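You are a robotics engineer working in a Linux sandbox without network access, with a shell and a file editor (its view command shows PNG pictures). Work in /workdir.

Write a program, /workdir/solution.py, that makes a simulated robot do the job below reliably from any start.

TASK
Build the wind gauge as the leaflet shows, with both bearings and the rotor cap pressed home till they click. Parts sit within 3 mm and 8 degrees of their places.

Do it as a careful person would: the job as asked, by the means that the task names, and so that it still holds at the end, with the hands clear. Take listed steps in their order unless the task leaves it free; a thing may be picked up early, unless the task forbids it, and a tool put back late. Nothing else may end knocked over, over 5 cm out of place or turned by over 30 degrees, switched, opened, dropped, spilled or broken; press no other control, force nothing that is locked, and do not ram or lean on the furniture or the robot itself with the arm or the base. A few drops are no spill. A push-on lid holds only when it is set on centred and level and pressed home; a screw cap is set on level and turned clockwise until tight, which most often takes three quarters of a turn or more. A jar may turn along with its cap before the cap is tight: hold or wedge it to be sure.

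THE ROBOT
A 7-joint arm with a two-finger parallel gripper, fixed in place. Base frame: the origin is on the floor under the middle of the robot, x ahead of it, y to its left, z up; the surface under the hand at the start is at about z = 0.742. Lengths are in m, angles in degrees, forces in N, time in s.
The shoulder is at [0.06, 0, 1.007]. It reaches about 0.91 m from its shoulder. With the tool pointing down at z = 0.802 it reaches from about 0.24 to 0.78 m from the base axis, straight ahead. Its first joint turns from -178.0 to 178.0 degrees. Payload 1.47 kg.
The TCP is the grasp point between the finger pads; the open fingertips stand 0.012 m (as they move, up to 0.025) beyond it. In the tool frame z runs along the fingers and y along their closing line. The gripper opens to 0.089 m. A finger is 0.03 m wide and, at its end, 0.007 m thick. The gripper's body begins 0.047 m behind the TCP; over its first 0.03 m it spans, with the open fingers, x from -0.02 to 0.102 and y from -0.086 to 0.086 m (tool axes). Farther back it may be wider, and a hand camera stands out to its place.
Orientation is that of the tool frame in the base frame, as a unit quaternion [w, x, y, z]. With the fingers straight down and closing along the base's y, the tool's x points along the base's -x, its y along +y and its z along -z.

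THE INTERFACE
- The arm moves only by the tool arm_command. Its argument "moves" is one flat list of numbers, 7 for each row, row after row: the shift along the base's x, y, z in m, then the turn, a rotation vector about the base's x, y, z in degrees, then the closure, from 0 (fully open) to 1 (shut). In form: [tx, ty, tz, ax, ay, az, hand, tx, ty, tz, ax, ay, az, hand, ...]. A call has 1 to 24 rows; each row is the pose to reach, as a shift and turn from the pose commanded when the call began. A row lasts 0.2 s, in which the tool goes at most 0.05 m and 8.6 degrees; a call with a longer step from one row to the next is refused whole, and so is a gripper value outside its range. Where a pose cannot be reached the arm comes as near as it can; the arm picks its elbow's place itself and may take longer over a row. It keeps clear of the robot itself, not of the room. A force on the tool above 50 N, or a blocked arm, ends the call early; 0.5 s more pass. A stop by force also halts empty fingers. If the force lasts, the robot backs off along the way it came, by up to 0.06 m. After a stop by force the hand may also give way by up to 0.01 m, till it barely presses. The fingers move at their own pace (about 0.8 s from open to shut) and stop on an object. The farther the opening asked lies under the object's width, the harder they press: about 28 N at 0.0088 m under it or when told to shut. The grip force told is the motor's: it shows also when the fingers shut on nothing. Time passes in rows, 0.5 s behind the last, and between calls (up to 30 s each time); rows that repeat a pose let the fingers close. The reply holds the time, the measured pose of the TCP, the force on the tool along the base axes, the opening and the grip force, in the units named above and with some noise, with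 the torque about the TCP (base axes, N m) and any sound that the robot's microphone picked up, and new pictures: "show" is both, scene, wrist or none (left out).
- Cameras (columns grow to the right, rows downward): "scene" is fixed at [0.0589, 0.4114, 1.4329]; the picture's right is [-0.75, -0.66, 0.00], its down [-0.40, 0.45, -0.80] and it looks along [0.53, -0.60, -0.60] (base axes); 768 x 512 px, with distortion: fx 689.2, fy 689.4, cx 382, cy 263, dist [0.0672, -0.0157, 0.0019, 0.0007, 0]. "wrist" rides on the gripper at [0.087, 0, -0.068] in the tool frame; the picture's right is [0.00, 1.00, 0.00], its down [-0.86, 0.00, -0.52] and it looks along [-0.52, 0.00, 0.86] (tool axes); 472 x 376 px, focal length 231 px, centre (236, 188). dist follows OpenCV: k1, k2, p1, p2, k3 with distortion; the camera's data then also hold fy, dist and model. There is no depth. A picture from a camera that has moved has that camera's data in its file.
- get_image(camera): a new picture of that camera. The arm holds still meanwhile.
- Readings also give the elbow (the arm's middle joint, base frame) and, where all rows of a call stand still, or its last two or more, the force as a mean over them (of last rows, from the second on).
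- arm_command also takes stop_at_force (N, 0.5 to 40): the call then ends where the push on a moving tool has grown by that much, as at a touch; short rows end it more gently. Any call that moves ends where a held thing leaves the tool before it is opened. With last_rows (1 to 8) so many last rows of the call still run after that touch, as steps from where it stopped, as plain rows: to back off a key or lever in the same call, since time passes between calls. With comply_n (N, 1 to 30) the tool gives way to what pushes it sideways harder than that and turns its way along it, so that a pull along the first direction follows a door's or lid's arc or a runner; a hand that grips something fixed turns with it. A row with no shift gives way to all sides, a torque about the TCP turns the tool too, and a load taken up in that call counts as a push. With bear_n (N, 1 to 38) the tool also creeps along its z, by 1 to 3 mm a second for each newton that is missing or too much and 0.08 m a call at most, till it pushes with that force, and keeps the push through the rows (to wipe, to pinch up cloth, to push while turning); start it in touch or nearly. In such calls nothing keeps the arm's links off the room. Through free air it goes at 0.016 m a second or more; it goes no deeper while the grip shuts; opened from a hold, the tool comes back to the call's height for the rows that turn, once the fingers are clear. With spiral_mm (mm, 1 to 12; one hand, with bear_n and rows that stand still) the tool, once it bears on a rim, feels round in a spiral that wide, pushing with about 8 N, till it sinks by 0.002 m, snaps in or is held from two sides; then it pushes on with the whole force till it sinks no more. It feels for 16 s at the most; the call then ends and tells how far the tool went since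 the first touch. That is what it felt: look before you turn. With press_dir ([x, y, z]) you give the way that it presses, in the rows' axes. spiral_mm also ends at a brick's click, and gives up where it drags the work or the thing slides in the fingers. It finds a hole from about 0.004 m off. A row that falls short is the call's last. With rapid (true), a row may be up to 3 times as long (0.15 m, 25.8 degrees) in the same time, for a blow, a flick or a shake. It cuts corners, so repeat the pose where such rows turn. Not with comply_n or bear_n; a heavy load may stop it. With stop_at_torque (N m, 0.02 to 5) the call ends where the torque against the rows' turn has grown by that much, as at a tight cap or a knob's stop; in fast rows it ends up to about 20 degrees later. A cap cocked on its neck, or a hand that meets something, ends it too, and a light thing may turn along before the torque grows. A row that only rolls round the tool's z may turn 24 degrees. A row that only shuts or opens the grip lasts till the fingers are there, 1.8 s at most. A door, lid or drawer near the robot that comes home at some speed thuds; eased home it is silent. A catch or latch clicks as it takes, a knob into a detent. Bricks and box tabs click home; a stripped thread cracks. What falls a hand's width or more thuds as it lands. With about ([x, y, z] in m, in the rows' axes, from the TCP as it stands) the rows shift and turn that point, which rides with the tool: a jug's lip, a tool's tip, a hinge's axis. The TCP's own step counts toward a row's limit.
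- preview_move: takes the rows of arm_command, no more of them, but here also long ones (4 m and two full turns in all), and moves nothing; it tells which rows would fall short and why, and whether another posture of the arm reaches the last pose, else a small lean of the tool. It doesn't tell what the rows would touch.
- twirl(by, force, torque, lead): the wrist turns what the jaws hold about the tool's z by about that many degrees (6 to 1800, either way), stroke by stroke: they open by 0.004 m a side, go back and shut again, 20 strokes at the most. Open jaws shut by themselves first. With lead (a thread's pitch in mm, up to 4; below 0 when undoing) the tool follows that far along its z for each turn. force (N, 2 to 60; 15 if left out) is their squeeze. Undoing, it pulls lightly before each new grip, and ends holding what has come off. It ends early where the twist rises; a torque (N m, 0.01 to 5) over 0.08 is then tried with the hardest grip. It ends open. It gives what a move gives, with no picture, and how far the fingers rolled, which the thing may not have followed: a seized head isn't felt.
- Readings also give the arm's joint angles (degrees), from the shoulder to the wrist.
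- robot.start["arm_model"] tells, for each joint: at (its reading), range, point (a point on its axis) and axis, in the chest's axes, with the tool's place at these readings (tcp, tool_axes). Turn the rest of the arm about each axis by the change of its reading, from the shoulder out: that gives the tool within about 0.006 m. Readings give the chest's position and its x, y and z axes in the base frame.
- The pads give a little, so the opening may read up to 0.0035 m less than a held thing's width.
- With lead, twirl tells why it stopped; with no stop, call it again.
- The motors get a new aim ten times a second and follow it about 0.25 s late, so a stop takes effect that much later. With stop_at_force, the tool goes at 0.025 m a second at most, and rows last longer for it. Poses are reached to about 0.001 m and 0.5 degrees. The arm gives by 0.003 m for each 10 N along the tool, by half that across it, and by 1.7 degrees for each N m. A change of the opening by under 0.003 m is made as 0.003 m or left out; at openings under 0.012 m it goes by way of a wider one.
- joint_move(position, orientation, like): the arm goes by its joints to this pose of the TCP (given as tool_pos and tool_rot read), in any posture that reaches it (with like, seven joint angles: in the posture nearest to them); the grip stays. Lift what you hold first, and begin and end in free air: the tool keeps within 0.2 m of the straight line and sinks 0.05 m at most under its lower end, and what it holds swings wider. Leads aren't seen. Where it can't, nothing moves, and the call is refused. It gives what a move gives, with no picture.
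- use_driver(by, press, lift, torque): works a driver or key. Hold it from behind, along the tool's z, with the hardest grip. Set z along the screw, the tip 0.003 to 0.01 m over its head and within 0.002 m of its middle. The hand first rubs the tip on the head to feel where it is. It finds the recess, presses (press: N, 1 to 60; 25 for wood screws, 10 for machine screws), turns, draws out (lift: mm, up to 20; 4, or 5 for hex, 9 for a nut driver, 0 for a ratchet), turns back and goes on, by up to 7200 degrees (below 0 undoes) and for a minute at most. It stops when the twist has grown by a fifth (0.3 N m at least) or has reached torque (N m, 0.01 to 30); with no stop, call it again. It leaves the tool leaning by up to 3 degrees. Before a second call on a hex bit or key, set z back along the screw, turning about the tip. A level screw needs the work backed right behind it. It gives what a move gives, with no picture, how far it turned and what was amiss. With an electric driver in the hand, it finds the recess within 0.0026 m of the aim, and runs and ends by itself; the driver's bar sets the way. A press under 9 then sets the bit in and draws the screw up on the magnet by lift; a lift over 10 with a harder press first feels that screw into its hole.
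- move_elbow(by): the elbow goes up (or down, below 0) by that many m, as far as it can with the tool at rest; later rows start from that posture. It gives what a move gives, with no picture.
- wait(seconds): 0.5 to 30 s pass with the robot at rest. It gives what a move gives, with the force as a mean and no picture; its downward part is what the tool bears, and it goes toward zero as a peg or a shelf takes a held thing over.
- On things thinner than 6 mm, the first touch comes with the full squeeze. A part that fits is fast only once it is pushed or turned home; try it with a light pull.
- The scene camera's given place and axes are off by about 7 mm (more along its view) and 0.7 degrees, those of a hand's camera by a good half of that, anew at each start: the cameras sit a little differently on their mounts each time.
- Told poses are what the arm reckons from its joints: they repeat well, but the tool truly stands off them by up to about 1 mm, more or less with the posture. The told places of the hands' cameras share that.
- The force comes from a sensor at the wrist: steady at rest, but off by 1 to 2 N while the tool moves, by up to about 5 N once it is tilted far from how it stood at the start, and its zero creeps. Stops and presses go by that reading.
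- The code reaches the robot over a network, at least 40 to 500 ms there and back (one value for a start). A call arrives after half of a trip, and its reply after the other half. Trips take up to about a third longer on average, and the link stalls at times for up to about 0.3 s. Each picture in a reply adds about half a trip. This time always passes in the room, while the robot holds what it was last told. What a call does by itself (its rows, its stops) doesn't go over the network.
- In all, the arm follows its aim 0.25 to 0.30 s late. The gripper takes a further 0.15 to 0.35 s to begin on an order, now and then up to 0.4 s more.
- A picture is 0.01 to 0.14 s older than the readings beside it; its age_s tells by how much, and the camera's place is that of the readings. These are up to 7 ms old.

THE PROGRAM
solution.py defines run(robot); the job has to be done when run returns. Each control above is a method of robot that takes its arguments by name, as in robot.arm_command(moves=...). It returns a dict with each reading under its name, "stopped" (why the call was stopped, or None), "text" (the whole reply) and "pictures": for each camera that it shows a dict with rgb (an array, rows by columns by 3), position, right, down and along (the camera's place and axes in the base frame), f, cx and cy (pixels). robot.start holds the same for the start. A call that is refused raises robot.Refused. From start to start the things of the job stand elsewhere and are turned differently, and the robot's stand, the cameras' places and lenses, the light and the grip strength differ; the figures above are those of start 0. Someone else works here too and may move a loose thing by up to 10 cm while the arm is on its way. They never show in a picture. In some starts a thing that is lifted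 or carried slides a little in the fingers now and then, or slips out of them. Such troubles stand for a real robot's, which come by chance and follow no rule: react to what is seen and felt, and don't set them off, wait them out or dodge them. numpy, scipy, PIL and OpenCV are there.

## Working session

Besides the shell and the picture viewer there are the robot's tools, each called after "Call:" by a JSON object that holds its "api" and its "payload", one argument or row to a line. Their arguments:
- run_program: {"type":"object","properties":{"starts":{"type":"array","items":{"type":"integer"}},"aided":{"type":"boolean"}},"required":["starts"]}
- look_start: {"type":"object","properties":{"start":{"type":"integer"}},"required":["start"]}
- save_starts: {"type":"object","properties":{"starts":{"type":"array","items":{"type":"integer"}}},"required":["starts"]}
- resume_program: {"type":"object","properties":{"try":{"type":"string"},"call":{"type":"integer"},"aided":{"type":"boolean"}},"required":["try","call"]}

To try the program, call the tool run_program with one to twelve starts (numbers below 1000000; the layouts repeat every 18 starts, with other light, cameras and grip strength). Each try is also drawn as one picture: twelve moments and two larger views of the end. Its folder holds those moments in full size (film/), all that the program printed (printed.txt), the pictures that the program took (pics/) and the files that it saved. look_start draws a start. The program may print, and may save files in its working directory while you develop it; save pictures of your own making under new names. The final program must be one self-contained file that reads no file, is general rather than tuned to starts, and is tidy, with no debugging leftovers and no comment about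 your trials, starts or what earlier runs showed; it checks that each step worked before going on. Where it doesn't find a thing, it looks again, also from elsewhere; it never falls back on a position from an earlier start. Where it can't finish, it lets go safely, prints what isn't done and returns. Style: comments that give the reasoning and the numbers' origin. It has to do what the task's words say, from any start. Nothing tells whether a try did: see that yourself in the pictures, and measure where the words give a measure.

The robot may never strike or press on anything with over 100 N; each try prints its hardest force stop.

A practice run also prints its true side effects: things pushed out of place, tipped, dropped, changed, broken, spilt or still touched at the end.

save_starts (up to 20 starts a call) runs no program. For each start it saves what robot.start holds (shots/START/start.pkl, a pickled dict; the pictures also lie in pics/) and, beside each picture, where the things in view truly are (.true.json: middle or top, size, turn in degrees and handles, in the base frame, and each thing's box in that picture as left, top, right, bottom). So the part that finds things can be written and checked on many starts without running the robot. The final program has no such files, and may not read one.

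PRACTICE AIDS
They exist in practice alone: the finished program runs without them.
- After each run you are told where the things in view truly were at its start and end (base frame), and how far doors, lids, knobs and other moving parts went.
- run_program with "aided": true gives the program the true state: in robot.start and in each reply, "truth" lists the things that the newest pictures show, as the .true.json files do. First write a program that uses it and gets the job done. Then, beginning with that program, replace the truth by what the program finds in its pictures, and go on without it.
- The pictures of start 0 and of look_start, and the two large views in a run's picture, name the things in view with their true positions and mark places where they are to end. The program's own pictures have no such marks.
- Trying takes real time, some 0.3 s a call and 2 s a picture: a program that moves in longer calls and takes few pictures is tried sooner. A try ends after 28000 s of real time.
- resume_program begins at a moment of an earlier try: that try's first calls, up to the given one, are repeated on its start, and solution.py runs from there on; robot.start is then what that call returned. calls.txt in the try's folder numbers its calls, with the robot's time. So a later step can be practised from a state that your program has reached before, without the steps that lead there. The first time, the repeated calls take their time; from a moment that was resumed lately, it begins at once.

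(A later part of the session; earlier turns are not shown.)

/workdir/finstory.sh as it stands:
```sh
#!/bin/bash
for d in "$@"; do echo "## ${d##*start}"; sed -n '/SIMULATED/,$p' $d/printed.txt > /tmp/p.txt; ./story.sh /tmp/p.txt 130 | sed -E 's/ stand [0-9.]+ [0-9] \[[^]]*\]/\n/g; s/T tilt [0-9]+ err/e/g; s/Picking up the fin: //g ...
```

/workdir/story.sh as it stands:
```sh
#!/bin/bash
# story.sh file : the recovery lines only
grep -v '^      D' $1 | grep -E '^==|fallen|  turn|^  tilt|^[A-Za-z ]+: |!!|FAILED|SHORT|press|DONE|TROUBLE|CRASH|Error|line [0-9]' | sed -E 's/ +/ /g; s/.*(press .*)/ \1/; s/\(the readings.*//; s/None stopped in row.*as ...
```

Call:
{"api": "run_program", "payload": {
  "starts": [378,379,380,381,382,383,384,385,386,387,391,394],
  "aided": true
}}

```text
start 378: the program ran to its end; ended at 893 s after 431 calls; force stops 0; side effects: none; picture: runs/058_start378/film.png
truly, at the start (base frame, m): wind gauge arm middle [0.643, -0.187, 0.787], turned -95.0 degrees; rotor hub middle [0.701, 0.179, 0.781], turned -95.0 degrees; wind scoop middle [0.726, 0.086, 0.766], turned -95.0 degrees; wind scoop middle [0.651, 0.093, 0.766], turned -95.0 degrees; wind scoop middle [0.576, 0.099, 0.766], turned -95.0 degrees; wind vane middle [0.629, -0.489, 0.773], turned -91.0 degrees; tail fin middle [0.554, -0.471, 0.781], turned -91.0 degrees; sealed bearing middle [0.485, -0.449, 0.752], turned -91.0 degrees; sealed bearing middle [0.484, -0.524, 0.752], turned -91.0 degrees; rotor cap middle [0.602, 0.188, 0.753], turned -95.0 degrees; rotor parts tray middle [0.645, 0.114, 0.758], turned -95.0 degrees
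truly, at the end (base frame, m): wind gauge arm middle [0.643, -0.187, 0.787], turned -95.0 degrees; rotor hub middle [0.701, 0.179, 0.781], turned -95.0 degrees; wind scoop middle [0.726, 0.086, 0.766], turned -95.0 degrees; wind scoop middle [0.651, 0.093, 0.766], turned -95.0 degrees; wind scoop middle [0.576, 0.099, 0.766], turned -95.0 degrees; wind vane middle [0.634, -0.299, 0.841], turned -59.0 degrees; tail fin middle [0.671, -0.36, 0.882], turned -59.0 degrees; sealed bearing middle [0.653, -0.077, 0.835], turned -67.0 degrees; sealed bearing middle [0.633, -0.296, 0.835], turned -102.0 degrees; rotor cap middle [0.602, 0.188, 0.753], turned -95.0 degrees
                                                                                                                                                                                                                                                                                                                                                                                                                                                                                                                                                                                                                                                                                                                                                                                                                                                                                                                                                                                                                                                                                                                                                                                                                                                                                                                                                                                                                                                                                                                                                                                                                                                                                                                                                                                            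                                                                                                                                                                                                                                                                                                                                                                                                                                                                                                                                                                                                                                                                                                                                                                                                      .

start 379: the program ran to its end; ended at 1284 s after 564 calls; force stops 0; side effects: none; picture: runs/058_start379/film.png
truly, at the start (base frame, m): wind gauge arm middle [0.649, -0.178, 0.794], turned -98.0 degrees; rotor hub middle [0.723, 0.185, 0.787], turned -98.0 degrees; wind scoop middle [0.743, 0.091, 0.773], turned -98.0 degrees; wind scoop middle [0.669, 0.101, 0.773], turned -98.0 degrees; wind scoop middle [0.595, 0.111, 0.773], turned -98.0 degrees; wind vane middle [0.633, -0.457, 0.779], turned -90.0 degrees; tail fin middle [0.558, -0.439, 0.787], turned -91.0 degrees; sealed bearing middle [0.488, -0.418, 0.759], turned -91.0 degrees; sealed bearing middle [0.487, -0.493, 0.759], turned -91.0 degrees; rotor cap middle [0.624, 0.198, 0.76], turned -98.0 degrees; rotor parts tray middle [0.665, 0.122, 0.765], turned -98.0 degrees
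truly, at the end (base frame, m): wind gauge arm middle [0.649, -0.178, 0.794], turned -98.0 degrees; rotor hub middle [0.723, 0.185, 0.787], turned -98.0 degrees; wind scoop middle [0.743, 0.091, 0.773], turned -98.0 degrees; wind scoop middle [0.669, 0.101, 0.773], turned -98.0 degrees; wind scoop middle [0.595, 0.111, 0.773], turned -98.0 degrees; wind vane middle [0.634, -0.29, 0.847], turned -98.0 degrees; tail fin middle [0.624, -0.361, 0.888], turned -98.0 degrees; sealed bearing middle [0.635, -0.287, 0.842], turned -87.0 degrees; sealed bearing middle [0.664, -0.069, 0.842], turned -63.0 degrees; rotor cap middle [0.624, 0.198, 0.76], turned -98.0 degrees
                                                                                                                                                                                                                                                                                                                                                                                                                                                                                                                                                                                                                                                                                                                                                                                                                                                                                                                                                                                                                                                                                                                                                                                                                                                                                                                                                                                                                                                                                                                                                                                                                                                                                                                                                                                              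                                                                                                                                                                                                                                                                                                                                                                                                                                                                                                                                                                                                                                                                                                                                                                                                    .

start 380: the program ran to its end; ended at 1013 s after 478 calls; force stops 1, the hardest at 50 N; side effects: none; picture: runs/058_start380/film.png
truly, at the start (base frame, m): wind gauge arm middle [0.648, -0.085, 0.789], turned -92.0 degrees; rotor hub middle [0.685, 0.284, 0.783], turned -92.0 degrees; wind scoop middle [0.715, 0.192, 0.768], turned -92.0 degrees; wind scoop middle [0.64, 0.195, 0.768], turned -92.0 degrees; wind scoop middle [0.565, 0.197, 0.768], turned -92.0 degrees; wind vane middle [0.683, -0.423, 0.775], turned -98.0 degrees; tail fin middle [0.611, -0.396, 0.783], turned -98.0 degrees; sealed bearing middle [0.544, -0.367, 0.754], turned -98.0 degrees; sealed bearing middle [0.534, -0.442, 0.754], turned -98.0 degrees; rotor cap middle [0.585, 0.287, 0.755], turned -92.0 degrees; vane parts tray middle [0.613, -0.417, 0.76], turned -98.0 degrees
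truly, at the end (base frame, m): wind gauge arm middle [0.648, -0.085, 0.789], turned -92.0 degrees; rotor hub middle [0.685, 0.284, 0.783], turned -92.0 degrees; wind scoop middle [0.715, 0.192, 0.768], turned -92.0 degrees; wind scoop middle [0.64, 0.195, 0.768], turned -92.0 degrees; wind scoop middle [0.565, 0.197, 0.768], turned -92.0 degrees; wind vane middle [0.644, -0.198, 0.843], turned -92.0 degrees; tail fin middle [0.642, -0.269, 0.884], turned -92.0 degrees; sealed bearing middle [0.644, -0.195, 0.837], turned -79.0 degrees; sealed bearing middle [0.651, 0.025, 0.837], turned -53.0 degrees; rotor cap middle [0.585, 0.287, 0.755], turned -92.0 degrees
                                                                                                                                                                                                                                                                                                                                                                                                                                                                                                                                                                                                                                                                                                                                                                                                                                                                                                                                                                                                                                                                                                                                                                                                                                                                                                                                                                                                                                                                                                                                                                                                                                                                                                                                                                                              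                                                                                                                                                                                                                                                                                                                                                                                                                                                                                                                                                                                                                                                                                                                                                                                                    .

start 381: the program ran to its end; ended at 927 s after 394 calls; force stops 0; side effects: none; picture: runs/058_start381/film.png
truly, at the start (base frame, m): wind gauge arm middle [0.656, -0.17, 0.783], turned -92.0 degrees; rotor hub middle [0.691, 0.199, 0.777], turned -92.0 degrees; wind scoop middle [0.721, 0.107, 0.762], turned -92.0 degrees; wind scoop middle [0.646, 0.109, 0.762], turned -92.0 degrees; wind scoop middle [0.571, 0.111, 0.762], turned -92.0 degrees; wind vane middle [0.681, -0.471, 0.769], turned -96.0 degrees; tail fin middle [0.608, -0.446, 0.777], turned -96.0 degrees; sealed bearing middle [0.541, -0.418, 0.748], turned -96.0 degrees; sealed bearing middle [0.533, -0.493, 0.748], turned -96.0 degrees; rotor cap middle [0.591, 0.202, 0.749], turned -92.0 degrees; vane parts tray middle [0.611, -0.466, 0.754], turned -96.0 degrees
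truly, at the end (base frame, m): wind gauge arm middle [0.656, -0.17, 0.783], turned -92.0 degrees; rotor hub middle [0.691, 0.199, 0.777], turned -92.0 degrees; wind scoop middle [0.721, 0.107, 0.762], turned -92.0 degrees; wind scoop middle [0.646, 0.109, 0.762], turned -92.0 degrees; wind scoop middle [0.571, 0.111, 0.762], turned -92.0 degrees; wind vane middle [0.653, -0.283, 0.836], turned -92.0 degrees; tail fin middle [0.604, -0.477, 0.765], turned -96.0 degrees; sealed bearing middle [0.652, -0.28, 0.831], turned -96.0 degrees; sealed bearing middle [0.659, -0.06, 0.831], turned -71.0 degrees; rotor cap middle [0.591, 0.202, 0.749], turned -92.0 degrees
                                                                                                                                                                                                                                                                                                                                                                                                                                                                                                                                                                                                                                                                                                                                                                                                                                                                                                                                                                                                                                                                                                                                                                                                                                                                                                                                                                                                                                                                                                                                                                                                                                                                                                                                                                                               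                                                                                                                                                                                                                                                                                                                                                                                                                                                                                                                                                                                                                                                                                                                                                                                                   .

start 382: the program ran to its end; ended at 779 s after 360 calls; force stops 0; side effects: none; picture: runs/058_start382/film.png
truly, at the start (base frame, m): wind gauge arm middle [0.682, -0.003, 0.781], turned -88.0 degrees; rotor hub middle [0.695, 0.368, 0.774], turned -88.0 degrees; wind scoop middle [0.73, 0.278, 0.76], turned -88.0 degrees; wind scoop middle [0.655, 0.276, 0.76], turned -88.0 degrees; wind scoop middle [0.58, 0.273, 0.76], turned -88.0 degrees; wind vane middle [0.725, -0.288, 0.767], turned -91.0 degrees; tail fin middle [0.651, -0.269, 0.775], turned -91.0 degrees; sealed bearing middle [0.581, -0.248, 0.746], turned -91.0 degrees; sealed bearing middle [0.58, -0.323, 0.746], turned -91.0 degrees; rotor cap middle [0.595, 0.365, 0.747], turned -88.0 degrees; vane parts tray middle [0.655, -0.29, 0.752], turned -91.0 degrees
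truly, at the end (base frame, m): wind gauge arm middle [0.682, -0.003, 0.781], turned -88.0 degrees; rotor hub middle [0.695, 0.368, 0.774], turned -88.0 degrees; wind scoop middle [0.73, 0.278, 0.76], turned -88.0 degrees; wind scoop middle [0.655, 0.276, 0.76], turned -88.0 degrees; wind scoop middle [0.58, 0.273, 0.76], turned -88.0 degrees; wind vane middle [0.686, -0.115, 0.834], turned -88.0 degrees; tail fin middle [0.651, -0.301, 0.763], turned -91.0 degrees; sealed bearing middle [0.685, -0.113, 0.829], turned -75.0 degrees; sealed bearing middle [0.678, 0.107, 0.829], turned -49.0 degrees; rotor cap middle [0.595, 0.365, 0.747], turned -88.0 degrees
                                                                                                                                                                                                                                                                                                                                                                                                                                                                                                                                                                                                                                                                                                                                                                                                                                                                                                                                                                                                                                                                                                                                                                                                                                                                                                                                                                                                                                                                                                                                                                                                                                                                                                                                                                                                  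                                                                                                                                                                                                                                                                                                                                                                                                                                                                                                                                                                                                                                                                                                                                                                                                .

start 383: the program ran to its end; ended at 830 s after 356 calls; force stops 0; side effects: none; picture: runs/058_start383/film.png
truly, at the start (base frame, m): wind gauge arm middle [0.709, -0.061, 0.793], turned -87.0 degrees; rotor hub middle [0.714, 0.31, 0.786], turned -87.0 degrees; wind scoop middle [0.751, 0.221, 0.772], turned -87.0 degrees; wind scoop middle [0.676, 0.217, 0.772], turned -87.0 degrees; wind scoop middle [0.601, 0.213, 0.772], turned -87.0 degrees; wind vane middle [0.746, -0.347, 0.779], turned -93.0 degrees; tail fin middle [0.673, -0.326, 0.786], turned -93.0 degrees; sealed bearing middle [0.604, -0.302, 0.758], turned -93.0 degrees; sealed bearing middle [0.6, -0.377, 0.758], turned -93.0 degrees; rotor cap middle [0.614, 0.304, 0.759], turned -87.0 degrees
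truly, at the end (base frame, m): wind gauge arm middle [0.709, -0.061, 0.793], turned -87.0 degrees; rotor hub middle [0.714, 0.31, 0.786], turned -87.0 degrees; wind scoop middle [0.751, 0.221, 0.772], turned -87.0 degrees; wind scoop middle [0.676, 0.217, 0.772], turned -87.0 degrees; wind scoop middle [0.601, 0.213, 0.772], turned -87.0 degrees; wind vane middle [0.715, -0.174, 0.846], turned -87.0 degrees; tail fin middle [0.676, -0.256, 0.773], turned 89.0 degrees; sealed bearing middle [0.715, -0.171, 0.841], turned -78.0 degrees; sealed bearing middle [0.703, 0.049, 0.841], turned -53.0 degrees; rotor cap middle [0.614, 0.304, 0.759], turned -87.0 degrees
                                                                                                                                                                                                                                                                                                                                                                                                                                                                                                                                                                                                                                                                                                                                                                                                                                                                                                                                                                                                                                                                                                                                                                                                                                                                                                                                                                                                                                                                                                                                                                                                                                                                                                                                                                                               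                                                                                                                                                                                                                                                                                                                                                                                                                                                                                                                                                                                                                                                                                                                                                                                                   .

start 384: the program ran to its end; ended at 1105 s after 435 calls; force stops 0; side effects: none; picture: runs/058_start384/film.png
truly, at the start (base frame, m): wind gauge arm middle [0.666, -0.008, 0.783], turned -89.0 degrees; rotor hub middle [0.686, 0.362, 0.776], turned -89.0 degrees; wind scoop middle [0.72, 0.272, 0.762], turned -89.0 degrees; wind scoop middle [0.645, 0.271, 0.762], turned -89.0 degrees; wind scoop middle [0.57, 0.27, 0.762], turned -89.0 degrees; wind vane middle [0.703, -0.345, 0.769], turned -97.0 degrees; tail fin middle [0.631, -0.319, 0.776], turned -97.0 degrees; sealed bearing middle [0.564, -0.29, 0.748], turned -97.0 degrees; sealed bearing middle [0.555, -0.364, 0.748], turned -97.0 degrees; rotor cap middle [0.586, 0.361, 0.749], turned -89.0 degrees; rotor parts tray middle [0.637, 0.292, 0.754], turned -89.0 degrees
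truly, at the end (base frame, m): wind gauge arm middle [0.666, -0.008, 0.783], turned -89.0 degrees; rotor hub middle [0.686, 0.362, 0.776], turned -89.0 degrees; wind scoop middle [0.72, 0.272, 0.762], turned -89.0 degrees; wind scoop middle [0.645, 0.271, 0.762], turned -89.0 degrees; wind scoop middle [0.57, 0.27, 0.762], turned -89.0 degrees; wind vane middle [0.667, -0.12, 0.836], turned -89.0 degrees; tail fin middle [0.544, -0.122, 0.751], turned 36.0 degrees; sealed bearing middle [0.667, -0.118, 0.831], turned -78.0 degrees; sealed bearing middle [0.664, 0.102, 0.831], turned -51.0 degrees; rotor cap middle [0.586, 0.361, 0.749], turned -89.0 degrees
                                                                                                                                                                                                                                                                                                                                                                                                                                                                                                                                                                                                                                                                                                                                                                                                                                                                                                                                                                                                                                                                                                                                                                                                                                                                                                                                                                                                                                                                                                                                                                                                                                                                                                                                                                                                  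                                                                                                                                                                                                                                                                                                                                                                                                                                                                                                                                                                                                                                                                                                                                                                                                .

start 385: the program ran to its end; ended at 781 s after 366 calls; force stops 0; side effects: none; picture: runs/058_start385/film.png
truly, at the start (base frame, m): wind gauge arm middle [0.661, 0.004, 0.795], turned -93.0 degrees; rotor hub middle [0.705, 0.372, 0.789], turned -93.0 degrees; wind scoop middle [0.733, 0.28, 0.774], turned -93.0 degrees; wind scoop middle [0.658, 0.284, 0.774], turned -93.0 degrees; wind scoop middle [0.583, 0.288, 0.774], turned -93.0 degrees; wind vane middle [0.69, -0.329, 0.781], turned -104.0 degrees; tail fin middle [0.622, -0.295, 0.789], turned -104.0 degrees; sealed bearing middle [0.559, -0.258, 0.76], turned -104.0 degrees; sealed bearing middle [0.541, -0.331, 0.76], turned -104.0 degrees; rotor cap middle [0.605, 0.378, 0.761], turned -93.0 degrees; rotor parts tray middle [0.651, 0.305, 0.766], turned -93.0 degrees
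truly, at the end (base frame, m): wind gauge arm middle [0.661, 0.004, 0.795], turned -93.0 degrees; rotor hub middle [0.705, 0.372, 0.789], turned -93.0 degrees; wind scoop middle [0.733, 0.28, 0.774], turned -93.0 degrees; wind scoop middle [0.658, 0.284, 0.774], turned -93.0 degrees; wind scoop middle [0.583, 0.288, 0.774], turned -93.0 degrees; wind vane middle [0.656, -0.108, 0.848], turned -93.0 degrees; tail fin middle [0.652, -0.18, 0.89], turned -93.0 degrees; sealed bearing middle [0.656, -0.106, 0.843], turned -86.0 degrees; sealed bearing middle [0.667, 0.114, 0.843], turned -64.0 degrees; rotor cap middle [0.605, 0.378, 0.761], turned -93.0 degrees
                                                                                                                                                                                                                                                                                                                                                                                                                                                                                                                                                                                                                                                                                                                                                                                                                                                                                                                                                                                                                                                                                                                                                                                                                                                                                                                                                                                                                                                                                                                                                                                                                                                                                                                                                                                                 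                                                                                                                                                                                                                                                                                                                                                                                                                                                                                                                                                                                                                                                                                                                                                                                                 .

start 386: the program ran to its end; ended at 713 s after 369 calls; force stops 0; side effects: none; picture: runs/058_start386/film.png
truly, at the start (base frame, m): wind gauge arm middle [0.692, 0.028, 0.78], turned -82.0 degrees; rotor hub middle [0.663, 0.398, 0.774], turned -82.0 degrees; wind scoop middle [0.708, 0.312, 0.759], turned -82.0 degrees; wind scoop middle [0.634, 0.302, 0.759], turned -82.0 degrees; wind scoop middle [0.56, 0.291, 0.759], turned -82.0 degrees; wind vane middle [0.775, -0.247, 0.766], turned -84.0 degrees; tail fin middle [0.699, -0.237, 0.774], turned -85.0 degrees; sealed bearing middle [0.628, -0.224, 0.745], turned -85.0 degrees; sealed bearing middle [0.635, -0.299, 0.745], turned -85.0 degrees; rotor cap middle [0.564, 0.383, 0.746], turned -82.0 degrees; vane parts tray middle [0.706, -0.257, 0.751], turned -85.0 degrees
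truly, at the end (base frame, m): wind gauge arm middle [0.692, 0.028, 0.78], turned -82.0 degrees; rotor hub middle [0.663, 0.398, 0.774], turned -82.0 degrees; wind scoop middle [0.708, 0.312, 0.759], turned -82.0 degrees; wind scoop middle [0.634, 0.302, 0.759], turned -82.0 degrees; wind scoop middle [0.56, 0.291, 0.759], turned -82.0 degrees; wind vane middle [0.709, -0.084, 0.834], turned -82.0 degrees; tail fin middle [0.718, -0.155, 0.875], turned -83.0 degrees; sealed bearing middle [0.708, -0.081, 0.828], turned -67.0 degrees; sealed bearing middle [0.676, 0.137, 0.828], turned -45.0 degrees; rotor cap middle [0.564, 0.383, 0.746], turned -82.0 degrees
                                                                                                                                                                                                                                                                                                                                                                                                                                                                                                                                                                                                                                                                                                                                                                                                                                                                                                                                                                                                                                                                                                                                                                                                                                                                                                                                                                                                                                                                                                                                                                                                                                                                                                                                                                                                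                                                                                                                                                                                                                                                                                                                                                                                                                                                                                                                                                                                                                                                                                                                                                                                                  .

start 387: the program ran to its end; ended at 1237 s after 480 calls; force stops 0; side effects: none; picture: runs/058_start387/film.png
truly, at the start (base frame, m): wind gauge arm middle [0.636, -0.283, 0.796], turned -99.0 degrees; rotor hub middle [0.721, 0.078, 0.789], turned -99.0 degrees; wind scoop middle [0.738, -0.017, 0.775], turned -99.0 degrees; wind scoop middle [0.664, -0.005, 0.775], turned -99.0 degrees; wind scoop middle [0.59, 0.007, 0.775], turned -99.0 degrees; wind vane middle [0.618, -0.568, 0.782], turned -101.0 degrees; tail fin middle [0.548, -0.537, 0.789], turned -101.0 degrees; sealed bearing middle [0.484, -0.504, 0.761], turned -101.0 degrees; sealed bearing middle [0.469, -0.577, 0.761], turned -101.0 degrees; rotor cap middle [0.622, 0.094, 0.762], turned -99.0 degrees
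truly, at the end (base frame, m): wind gauge arm middle [0.636, -0.283, 0.796], turned -99.0 degrees; rotor hub middle [0.721, 0.078, 0.789], turned -99.0 degrees; wind scoop middle [0.738, -0.017, 0.775], turned -99.0 degrees; wind scoop middle [0.664, -0.005, 0.775], turned -99.0 degrees; wind scoop middle [0.59, 0.007, 0.775], turned -99.0 degrees; wind vane middle [0.618, -0.395, 0.849], turned -100.0 degrees; tail fin middle [0.605, -0.465, 0.89], turned -100.0 degrees; sealed bearing middle [0.618, -0.392, 0.844], turned -112.0 degrees; sealed bearing middle [0.654, -0.175, 0.844], turned -77.0 degrees; rotor cap middle [0.622, 0.094, 0.762], turned -99.0 degrees
                                                                                                                                                                                                                                                                                                                                                                                                                                                                                                                                                                                                                                                                                                                                                                                                                                                                                                                                                                                                                                                                                                                                                                                                                                                                                                                                                                                                                                                                                                                                                                                                                                                                                                                                                                                         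                                                                                                                                                                                                                                                                                                                                                                                                                                                                                                                                                                                                                                                                                                                                                                                                         .

start 391: the program ran to its end; ended at 1059 s after 438 calls; force stops 0; side effects: none; picture: runs/058_start391/film.png
truly, at the start (base frame, m): wind gauge arm middle [0.701, 0.07, 0.782], turned -75.0 degrees; rotor hub middle [0.631, 0.434, 0.775], turned -75.0 degrees; wind scoop middle [0.686, 0.355, 0.761], turned -75.0 degrees; wind scoop middle [0.613, 0.336, 0.761], turned -75.0 degrees; wind scoop middle [0.541, 0.317, 0.761], turned -75.0 degrees; wind vane middle [0.8, -0.206, 0.768], turned -82.0 degrees; tail fin middle [0.724, -0.199, 0.775], turned -82.0 degrees; sealed bearing middle [0.652, -0.19, 0.747], turned -82.0 degrees; sealed bearing middle [0.663, -0.264, 0.747], turned -82.0 degrees; rotor cap middle [0.534, 0.409, 0.748], turned -75.0 degrees; rotor parts tray middle [0.601, 0.354, 0.753], turned -75.0 degrees
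truly, at the end (base frame, m): wind gauge arm middle [0.701, 0.07, 0.782], turned -75.0 degrees; rotor hub middle [0.631, 0.434, 0.775], turned -75.0 degrees; wind scoop middle [0.686, 0.355, 0.761], turned -75.0 degrees; wind scoop middle [0.613, 0.336, 0.761], turned -75.0 degrees; wind scoop middle [0.541, 0.317, 0.761], turned -75.0 degrees; wind vane middle [0.729, -0.039, 0.835], turned -76.0 degrees; tail fin middle [0.746, -0.109, 0.876], turned -76.0 degrees; sealed bearing middle [0.728, -0.036, 0.83], turned -67.0 degrees; sealed bearing middle [0.673, 0.177, 0.83], turned -42.0 degrees; rotor cap middle [0.534, 0.409, 0.748], turned -75.0 degrees
                                                                                                                                                                                                                                                                                                                                                                                                                                                                                                                                                                                                                                                                                                                                                                                                                                                                                                                                                                                                                                                                                                                                                                                                                                                                                                                                                                                                                                                                                                                                                                                                                                                                                                                                                                                                 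                                                                                                                                                                                                                                                                                                                                                                                                                                                                                                                                                                                                                                                                                                                                                                                                 .

start 394: the program ran to its end; ended at 1194 s after 558 calls; force stops 1, the hardest at 50 N; side effects: none; picture: runs/058_start394/film.png
truly, at the start (base frame, m): wind gauge arm middle [0.661, 0.148, 0.79], turned -81.0 degrees; rotor hub middle [0.626, 0.517, 0.784], turned -81.0 degrees; wind scoop middle [0.673, 0.433, 0.769], turned -81.0 degrees; wind scoop middle [0.599, 0.421, 0.769], turned -81.0 degrees; wind scoop middle [0.525, 0.409, 0.769], turned -81.0 degrees; wind vane middle [0.758, -0.146, 0.776], turned -76.0 degrees; tail fin middle [0.682, -0.148, 0.784], turned -76.0 degrees; sealed bearing middle [0.609, -0.145, 0.755], turned -76.0 degrees; sealed bearing middle [0.627, -0.218, 0.755], turned -76.0 degrees; rotor cap middle [0.527, 0.501, 0.756], turned -81.0 degrees
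truly, at the end (base frame, m): wind gauge arm middle [0.661, 0.148, 0.79], turned -81.0 degrees; rotor hub middle [0.626, 0.517, 0.784], turned -81.0 degrees; wind scoop middle [0.673, 0.433, 0.769], turned -81.0 degrees; wind scoop middle [0.599, 0.421, 0.769], turned -81.0 degrees; wind scoop middle [0.525, 0.409, 0.769], turned -81.0 degrees; wind vane middle [0.679, 0.037, 0.843], turned -81.0 degrees; tail fin middle [0.69, -0.034, 0.885], turned -81.0 degrees; sealed bearing middle [0.678, 0.039, 0.838], turned -51.0 degrees; sealed bearing middle [0.643, 0.257, 0.838], turned -47.0 degrees; rotor cap middle [0.527, 0.501, 0.756], turned -81.0 degrees
                                                                                                                                                                                                                                                                                                                                                                                                                                                                                                                                                                                                                                                                                                                                                                                                                                                                                                                                                                                                                                                                                                                                                                                                                                                                                                                                                                                                                                                                                                                                                                                                                                                                                                                                                                                                  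                                                                                                                                                                                                                                                                                                                                                                                                                                                                                                                                                                                                                                                                                                                                                                                                .
```

```bash
cd /workdir; N=9 ./finstory.sh runs/058_start3{78,79,80,81,82,83,84,87,94}; grep -h 'D tail' runs/058_start38{1,2,3}/printed.txt;  grep -h -B4 '!!.*\(50\|force limit\|above\)' runs/058_start3{80,94}/printed.txt | grep -v '^      D' | cut -c1-260 | tail -24
```

```text
## 378
fin: SIMULATED DROP.|
 f0.81, 0.13 f0.81, 0.06 e [0.6 0.5 0.1] 0.4| tilt 1 [ 0.292 -0.062 0.04 ]|
 vane 0.27 2 [ 0.2 -0.1] !! 543.1 [0.6042, -0.1353, 0.9349] 0.0 thud stopped in row 11: the held thing le|fin: the part slipped out of the fingers.|
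 f0.87, 0.24 f0.79, 0.1 e [ 0.7 -0.3 0.1] -1.3| tilt 89 [ 0.054 -0.152 0.002]| turn 13 65 [ 0. -1. -41.] [ 5. 0. 18.] 90| turn weight 0.15|
 f0.76, 0.2 f0.76, 0.24 e [-0.1 -0.2 -0.1] -0.4| tilt 90 [ 0.108 -0.006 0.124]| turn -132 3 [ -8. -90. -95.] [-11. 1. 35.] 0| turn weight -0.4|DONE 893.2|
## 379
fin: SIMULATED DROP.|
 f0.78, 0.1 f0.78, 0.09 e [ 1.4 0.8 -0.2] 1.4| tilt 89 [ 0.269 -0.028 0.005]| turn 17 65 [-0. -1. 14.] [ 5. 0. 18.] 90| !! 481.6 [0.5806, -0.4413, 0.7814] 0.0773 touch|something is in the way of the fingers.|
 f0.75, 0.13 f0.76, 0.08 e [ 1.7 0.8 -0.1] 1.4| tilt 89 [ 0.269 -0.028 0.005]| turn 70 65 [ -1. -1. -166.] [-5. 0. 18.] 90| turn drag 20 60 [15. 26. 0.] [-0.8 0.8 3.9][-2. -0.2 6. ]|
 f0.8, 0.12 f0.8, 0.11 e [2.2 0.4 0.2] 0.4| tilt 91 [ 0.247 -0.017 0.006]| turn 52 65 [ 3. -8. 14.] [-4. 0. 19.] 90| !! 653.0 [0.598, -0.4202, 0.7963] 0.0767 touch|something is in the way of the fingers.|
 f0.8, 0.09 f0.8, 0.09 e [ 2.2 0.2 -0.5] 0.7| tilt 90 [ 0.247 -0.016 0.005]| turn 105 65 [ 2. -8. -166.] [ 4. 0. 19.] 90| turn drag 20 60 [ 0. 30. 0.] [-0.6 0.5 3.7][-0.3 -1. 3.4]|
 f0.79, 0.09 f0.79, 0.07 e [1.4 0.6 0.2] -0.2| tilt 90 [ 0.223 -0.019 0.006]| turn 77 65 [ 4. -16. 14.] [-6. 0. 20.] 90| !! 815.8 [0.6006, -0.3959, 0.777] 0.0767 touch|something is in the way of the fingers.|
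 f0.77, 0.1 f0.77, 0.1 e [1.1 0.7 0.3] 0.6| tilt 91 [ 0.221 -0.02 0.006]| turn 131 65 [ 6. -20. -166.] [ 6. 0. 21.] 90| turn drag 40 60 [ 26. -15. 0.] [0.6 0.1 2.6][-1.7 0.7 6. ]|
 f0.77, 0.11 f0.77, 0.16 e [1.5 0.7 0.4] 1.2| tilt 91 [0.232 0.007 0.006]| turn drag 40 30 [-26. 15. 0.] [-0. -0. 0.2][ 1.3 -0.9 2.3]|
 f0.76, 0.09 f0.8, 0.13 e [1.3 0.2 0.1] 1.6| tilt 90 [ 0.245 -0.049 0.006]| turn 20 65 [-1. 3. 19.] [11. 0. 18.] 90| turn weight -0.02|
## 380
fin: SIMULATED DROP.|
 f0.73, 0.05 f0.78, 0.12 e [ 0.4 0.6 -0.5] 1.4| tilt 105 [ 0.343 -0.02 0.014]| turn 40 36 [ -7. 4. -79.] [-6. -3. 25.] 90| turn weight 0.17|
 f0.79, 0.21 f0.78, 0.07 e [-0.6 0.4 -0.2] 0.1| tilt 87 [ 0.008 -0.174 0.001]| turn 95 65 [-22. -11. 110.] [15. 0. 18.] 90| !! 664.3 [0.4785, -0.0931, 0.7752] 0.0048 None stopped in row 1: the force on the tool passed its limit at 50 N |did not close
 f0.77, 0.15 f0.77, 0.1 e [ 0.4 -0.2 0. ] 0.8| tilt 89 [-0.003 -0.129 0.001]| turn 16 31 [ 1. -0. -162.] [-39. -10. 23.] 90| turn weight| !! 762.8 [0.5077, -0.098, 0.9874] 0.0 thud stopped in row 4: the held thing left the tool; the commanded pose is
 f0.87, 0.25 f0.88, 0.14 e [-0.4 1. -0.2] 0.8| tilt 90 [-0.01 -0.117 0.001]| turn 15 31 [ 0. 0. -138.] [-39. -10. 23.] 90| turn weight 0.19|
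 f0.72, 0.21 f0.72, 0.32 e [ 0.2 -0.3 -0.4]| tilt 90 [ 0.113 -0.005 0.124]| turn -141 3 [ 6. -90. -86.] [11. 1. 33.] 0| turn weight -0.05|DONE 1013.2|
## 381
fin: SIMULATED DROP.|
 f0.26, 0.19 f0.55, 0.26 f0.38, 0.08 f0.48, 0.38 f0.41, 0.12 f0.59, 0.52 f0.35, 0.13 f0.39, 0.14 f0.26, 0.|Not done: fin.|DONE 927.0|
## 382
fin: SIMULATED DROP.|
 f0.32, 0.12 f0.64, 0.35 f0.36, 0.1 f0.39, 0.38 f0.68, 0.4 f0.36, 0.08 f0.12, 0.1 f0.27, 0.11 f0.17, 0.16|Not done: fin.|DONE 778.7|
## 383
fin: SIMULATED DROP.|
 f0.36, 0.16 f0.61, 0.23 f0.29, 0.1 f0.39, 0.38 f0.55, 0.2 f0.28, 0.1 f0.27, 0.25 f0.25, 0.21Stopped: the fi|Not done: fin.|DONE 830.1|
## 384
fin: SIMULATED DROP.|
 f0.79, 0.1 f0.82, 0.08 e [ 0.1 -0.1 0.1] 0.2| tilt 90 [ 0.373 -0.02 0.005]| turn 20 36 [-0. -1. 86.] [ 6. 3. 22.] 90| turn weight 0.04|
 f0.71, 0.36 f0.72, 0.43 e [-0.1 0.4 0.1] 1.7| tilt 89 [ 0.112 -0.001 0.124]| turn -134 3 [ 17. -88. -78.] [11. 1. 37.] 0| turn weight -0.3| !! 726.3 [0.568, -0.1412, 0.9612] 0.0 thud stopped in row 14: the held thing left the tool; the commanded pos
 f0.25, 0.2 f0.28, 0.27 f0.2, 0.15 f0.38, 0.17 f0.41, 0.28 f0.2, 0.13 f0.31, 0.18Stopped: the fin was not|Not done: fin.|DONE 1104.7|
## 387
fin: SIMULATED DROP.|
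 f0.83, 0.27 f0.85, 0.16 e [-0.5 1.6 -0.4] 0.3| tilt 90 [ 0.11 -0.068 0.001]| turn drag 30 -30 [-26. 15. 0.] [-0.8 0. 4.1][ 1.2 -0.5 3.7]|
 f0.78, 0.16 f0.79, 0.11 e [-1.1 0.3 -0.2] -2.3| tilt 89 [ 0.099 -0.095 0.001]| turn 20 31 [ -3. 0. -111.] [-39. 10. 21.] 90| turn weight -0.18|
 f0.18, 0.18 f0.26, 0.25 f0.18, 0.16 f0.28, 0.24 f0.24, 0.21 f0.62, 0.18 f0.7, 0.2 e [-0.4 1. -| tilt 90 [ 0.109 -0.008 0.124]| turn -130 3 [ -20. -88. -103.] [-11. 1. 33.] 0| turn weight -0.51|DONE 1236.4|
## 394
fin: SIMULATED DROP.|
 f0.78, 0.25 f0.71, 0.07 e [ 0.1 -0.6 0.6] 1.7| tilt 89 [0.292 0.017 0.007]| turn 23 65 [ 0. -1. 40.] [ 5. 0. 18.] 90|did not close on the fin.|
 f0.67, 0.09 f0.67, 0.09 e [ 0.6 0.1 -0. ] 1.1| tilt 90 [0.315 0.028 0.006]| turn 24 65 [ 3. -3. 44.] [-2. 0. 19.] 90|did not close on the fin.|
 f0.71, 0.06 f0.71, 0.06 e [-0. 0.1 0.1] 1.9| tilt 89 [0.329 0.032 0.006]| turn 32 65 [ 6. -8. 48.] [-4. 0. 19.] 90|did not close on the fin.|
 f0.72, 0.08 f0.72, 0.08 e [ 0.2 0. -0.1] 1.9| tilt 89 [0.343 0.042 0.006]| turn 28 31 [ 1. -1. 142.] [-39. -10. 23.] 90| !! 767.8 [0.73, -0.1511, 0.7856] 0.0437 touch|something is in the way of the fingers.|
 f0.74, 0.05 f0.75, 0.05 e [-0.2 -0.1 -0.1] 1.3| tilt 89 [0.343 0.043 0.006]| turn 33 65 [ 3. -4. 52.] [-2. 0. 19.] 90| turn drag 10 0 [-26. -15. 0.] [-0.6 0.1 3.8][0.4 1.2 4.1]|
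 f0.74, 0.08 f0.74, 0.08 e [ 0.4 0.4 -0.3] 1.0| tilt 89 [0.354 0.019 0.006]| turn 22 31 [ 0. -1. -39.] [39. 10. 23.] 90| !! 932.8 [0.7103, -0.1652, 0.7724] 0.0437 touch| turn weight 0.25| !! 950.8 [0.4452, 0.1144, 0.7709] 0.0429 None stopped in row 1
 f0.79, 0.03 f0.79, 0.03 e [-0.1 0.6 -0.7] -0.3| tilt 90 [ 0.008 -0.178 0.001]| turn 92 65 [ -8. -2. 100.] [13. -0. 18.] 90| turn weight 0.3|
 f0.6, 0.25 f0.6, 0.14 e [ 0.1 -0.2 -0.7] 0.7| tilt 90 [ 0.114 -0.004 0.124]| turn -143 3 [ 38. -81. -64.] [11. 1. 33.] 0| turn weight 0.13|DONE 1193.6|
      D tail fin [0.604, -0.477, 0.765] -96.0 79
      D tail fin [0.651, -0.301, 0.763] -91.0 79
      D tail fin [0.676, -0.256, 0.773] 89.0 107
   stand 0.69 4 [0.3 0.5]  fallen [0.79, 0.21, 0.14, 0.04]  fallen [0.78, 0.07, 0.06, 0.06]  T tilt 90 err [-0.6  0.4 -0.2] 0.1
  tilt 87 [ 0.008 -0.174  0.001]
  turn 95 65 [-22. -11. 110.] [15.  0. 18.] 90
  T tilt 90 err [-0.2 -0.6 -1.2] 0.1
  !! 664.3 [0.4785, -0.0931, 0.7752] 0.0048 None stopped in row 1: the force on the tool passed its limit at 50 N (the readings are from after the stop); the commanded pose is now the measured one []
--
  turn 16 31 [   1.   -0. -162.] [-39. -10.  23.] 90
  T tilt 90 err [ 0.5 -0.4 -0.3] 0.8
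  T tilt 90 err [ 0.5 -0.4 -0.3] -0.2
  turn weight 0.0
  !! 762.8 [0.5077, -0.098, 0.9874] 0.0 thud stopped in row 4: the held thing left the tool; the commanded pose is now the measured one []
--
  T tilt 90 err [ 0.3  0.5 -0.6] 1.0
  !! 932.8 [0.7103, -0.1652, 0.7724] 0.0437 None stopped in row 1: the force on the tool changed by as much as was asked; the commanded pose now lies on the row's line, as far along as the tool got []
  T tilt 90 err [ 0.3  0.5 -0.6] 1.0
  turn weight 0.25
  !! 950.8 [0.4452, 0.1144, 0.7709] 0.0429 None stopped in row 1: the force on the tool passed its limit at 50 N (the readings are from after the stop); the commanded pose is now the measured one []
```

```bash
cd /workdir && awk '$2>925 && $2<960' runs/058_start394/calls.txt | tr '\n' ';' | sed 's/ s arm_command//g'; echo; grep -A3 '950.8' runs/058_start394/printed.txt | cut -c1-150; python3 - <<'E'
import pickle,numpy as np
LOG,m=pickle.load(open('runs/058_start378/log.pkl','rb'))
prev=None
for l in LOG:
    t=[t for t in l['truth'] if t['name']=='wind vane']
    if t and 250<l['clock']<560 and (prev is None or abs(t[0]['yaw']-prev[0])>2): print(prev); print('->',l['clock'],l['tag'],t[0]['yaw'],l['tool'][:3,3].round(3),l['q'])
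    if t: prev=(t[0]['yaw'],l['clock'],l['tag'],l['tool'][:3,3].round(3),l['q'])
E
awk '$2>505 && $2<545' runs/058_start378/calls.txt | tr '\n' ';' | sed 's/ s arm_command//g'; grep -n -A14 'tilt 1 \[' runs/058_start378/printed.txt | cut -c1-200; ls runs/058_start394/film
```

```text
437 926.2;438 928.4;439 929.2;440 930.6;441 932.8;442 934.0;443 935.9;444 936.8;445 938.1;446 940.4;447 941.6;448 944.4;449 945.7;450 948.5;451 949.8;452 950.8;453 953.0;454 954.3;455 956.1;
  !! 950.8 [0.4452, 0.1144, 0.7709] 0.0429 None stopped in row 1: the force on the tool passed its limit at 50 N (the readings are from after the stop
   stand 0.74 4 [-0.2 -0.9]  fallen [0.79, 0.03, 0.01, 0.01]  fallen [0.79, 0.03, 0.02, 0.0]  T tilt 90 err [-0.1  0.6 -0.7] -0.3
  tilt 90 [ 0.008 -0.178  0.001]
  turn 92 65 [ -8.  -2. 100.] [13. -0. 18.] 90
(-91.0, 291.7, 'close_on<pick<do<build<run', array([ 0.629, -0.483,  0.806]), [-28.7, 64.6, -18.7, 48.8, 5.5, 58.8, 52.7])
-> 298.1 line_up<line<place<do<build -95.0 [ 0.597 -0.249  0.917] [0.0, 24.3, -23.8, 97.7, -5.5, 55.3, 76.6]
(-95.0, 538.1, 'line_up<line<place<do<build', array([ 0.584, -0.405,  0.934]), [-40.3, 41.1, 7.3, 64.3, -10.7, 74.3, -116.6])
-> 540.2 line_up<line<place<do<build -87.0 [ 0.626 -0.366  0.937] [-35.6, 41.5, 7.9, 63.7, -12.1, 72.3, -112.8]
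(-87.0, 540.2, 'line_up<line<place<do<build', array([ 0.626, -0.366,  0.937]), [-35.6, 41.5, 7.9, 63.7, -12.1, 72.3, -112.8])
-> 545.5 dump<do<build<run<run -59.0 [ 0.604 -0.135  0.935] [-17.8, 11.1, 4.1, 112.3, -0.9, 45.0, -20.7]
267 516.8;268 517.7;269 519.7;270 520.5;271 522.8;272 524.6;273 525.4;274 526.4;275 527.1;276 527.9;277 528.7;278 530.5;279 531.3;280 534.1;281 535.5;282 537.3;283 538.1;284 539.4;285 540.2;286 543.1;287 544.7;62:  tilt 1 [ 0.292 -0.062  0.04 ]
63-  found [0.8, 0.23, 0.18, 0.16, 0.16]  T tilt 0 err [ 0.9  0.6 -0.1] 0.2
64-  grasp 180 -6 [0.59, 0.611] [0.042, 0.058]
65-  near 0.86  T tilt 0 err [ 0.6  0.6 -0.1] 0.4
66-  near 0.81  T tilt 0 err [ 0.7  0.6 -0.1] 0.5
67-  T tilt 0 err [ 0.6  0.6 -0.1] 0.5
68-   stand 0.0 0 [0. 0.]   vane 0.98 1 [-0.1 -0.5]   best [-0.   0.2  0. ] [ 0.3 -0.   1.2] 0.53  T tilt 7 err [ 1.9  3.1 38.9] -0.8
69-   stand 0.83 0 [-0.1 -0.7]   vane 0.27 2 [ 0.2 -0.1]  !! 543.1 [0.6042, -0.1353, 0.9349] 0.0 thud stopped in row 11: the held thing left the tool; the commanded pose is now the measured one []
70-fin: the part slipped out of the fingers.
71-      D wind gauge arm [0.643, -0.187, 0.787] -95.0 0
72-      D rotor hub [0.701, 0.179, 0.781] -95.0 0
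73-      D wind scoop [0.726, 0.086, 0.766] -95.0 0
74-      D wind scoop [0.651, 0.093, 0.766] -95.0 0
75-      D wind scoop [0.576, 0.099, 0.766] -95.0 0
76-      D wind vane [0.634, -0.299, 0.84] -59.0 0
00_0s.png
01_55s.png
02_92s.png
03_130s.png
04_181s.png
05_251s.png
06_320s.png
07_445s.png
08_676s.png
09_842s.png
10_1005s.png
11_1194s.png
```

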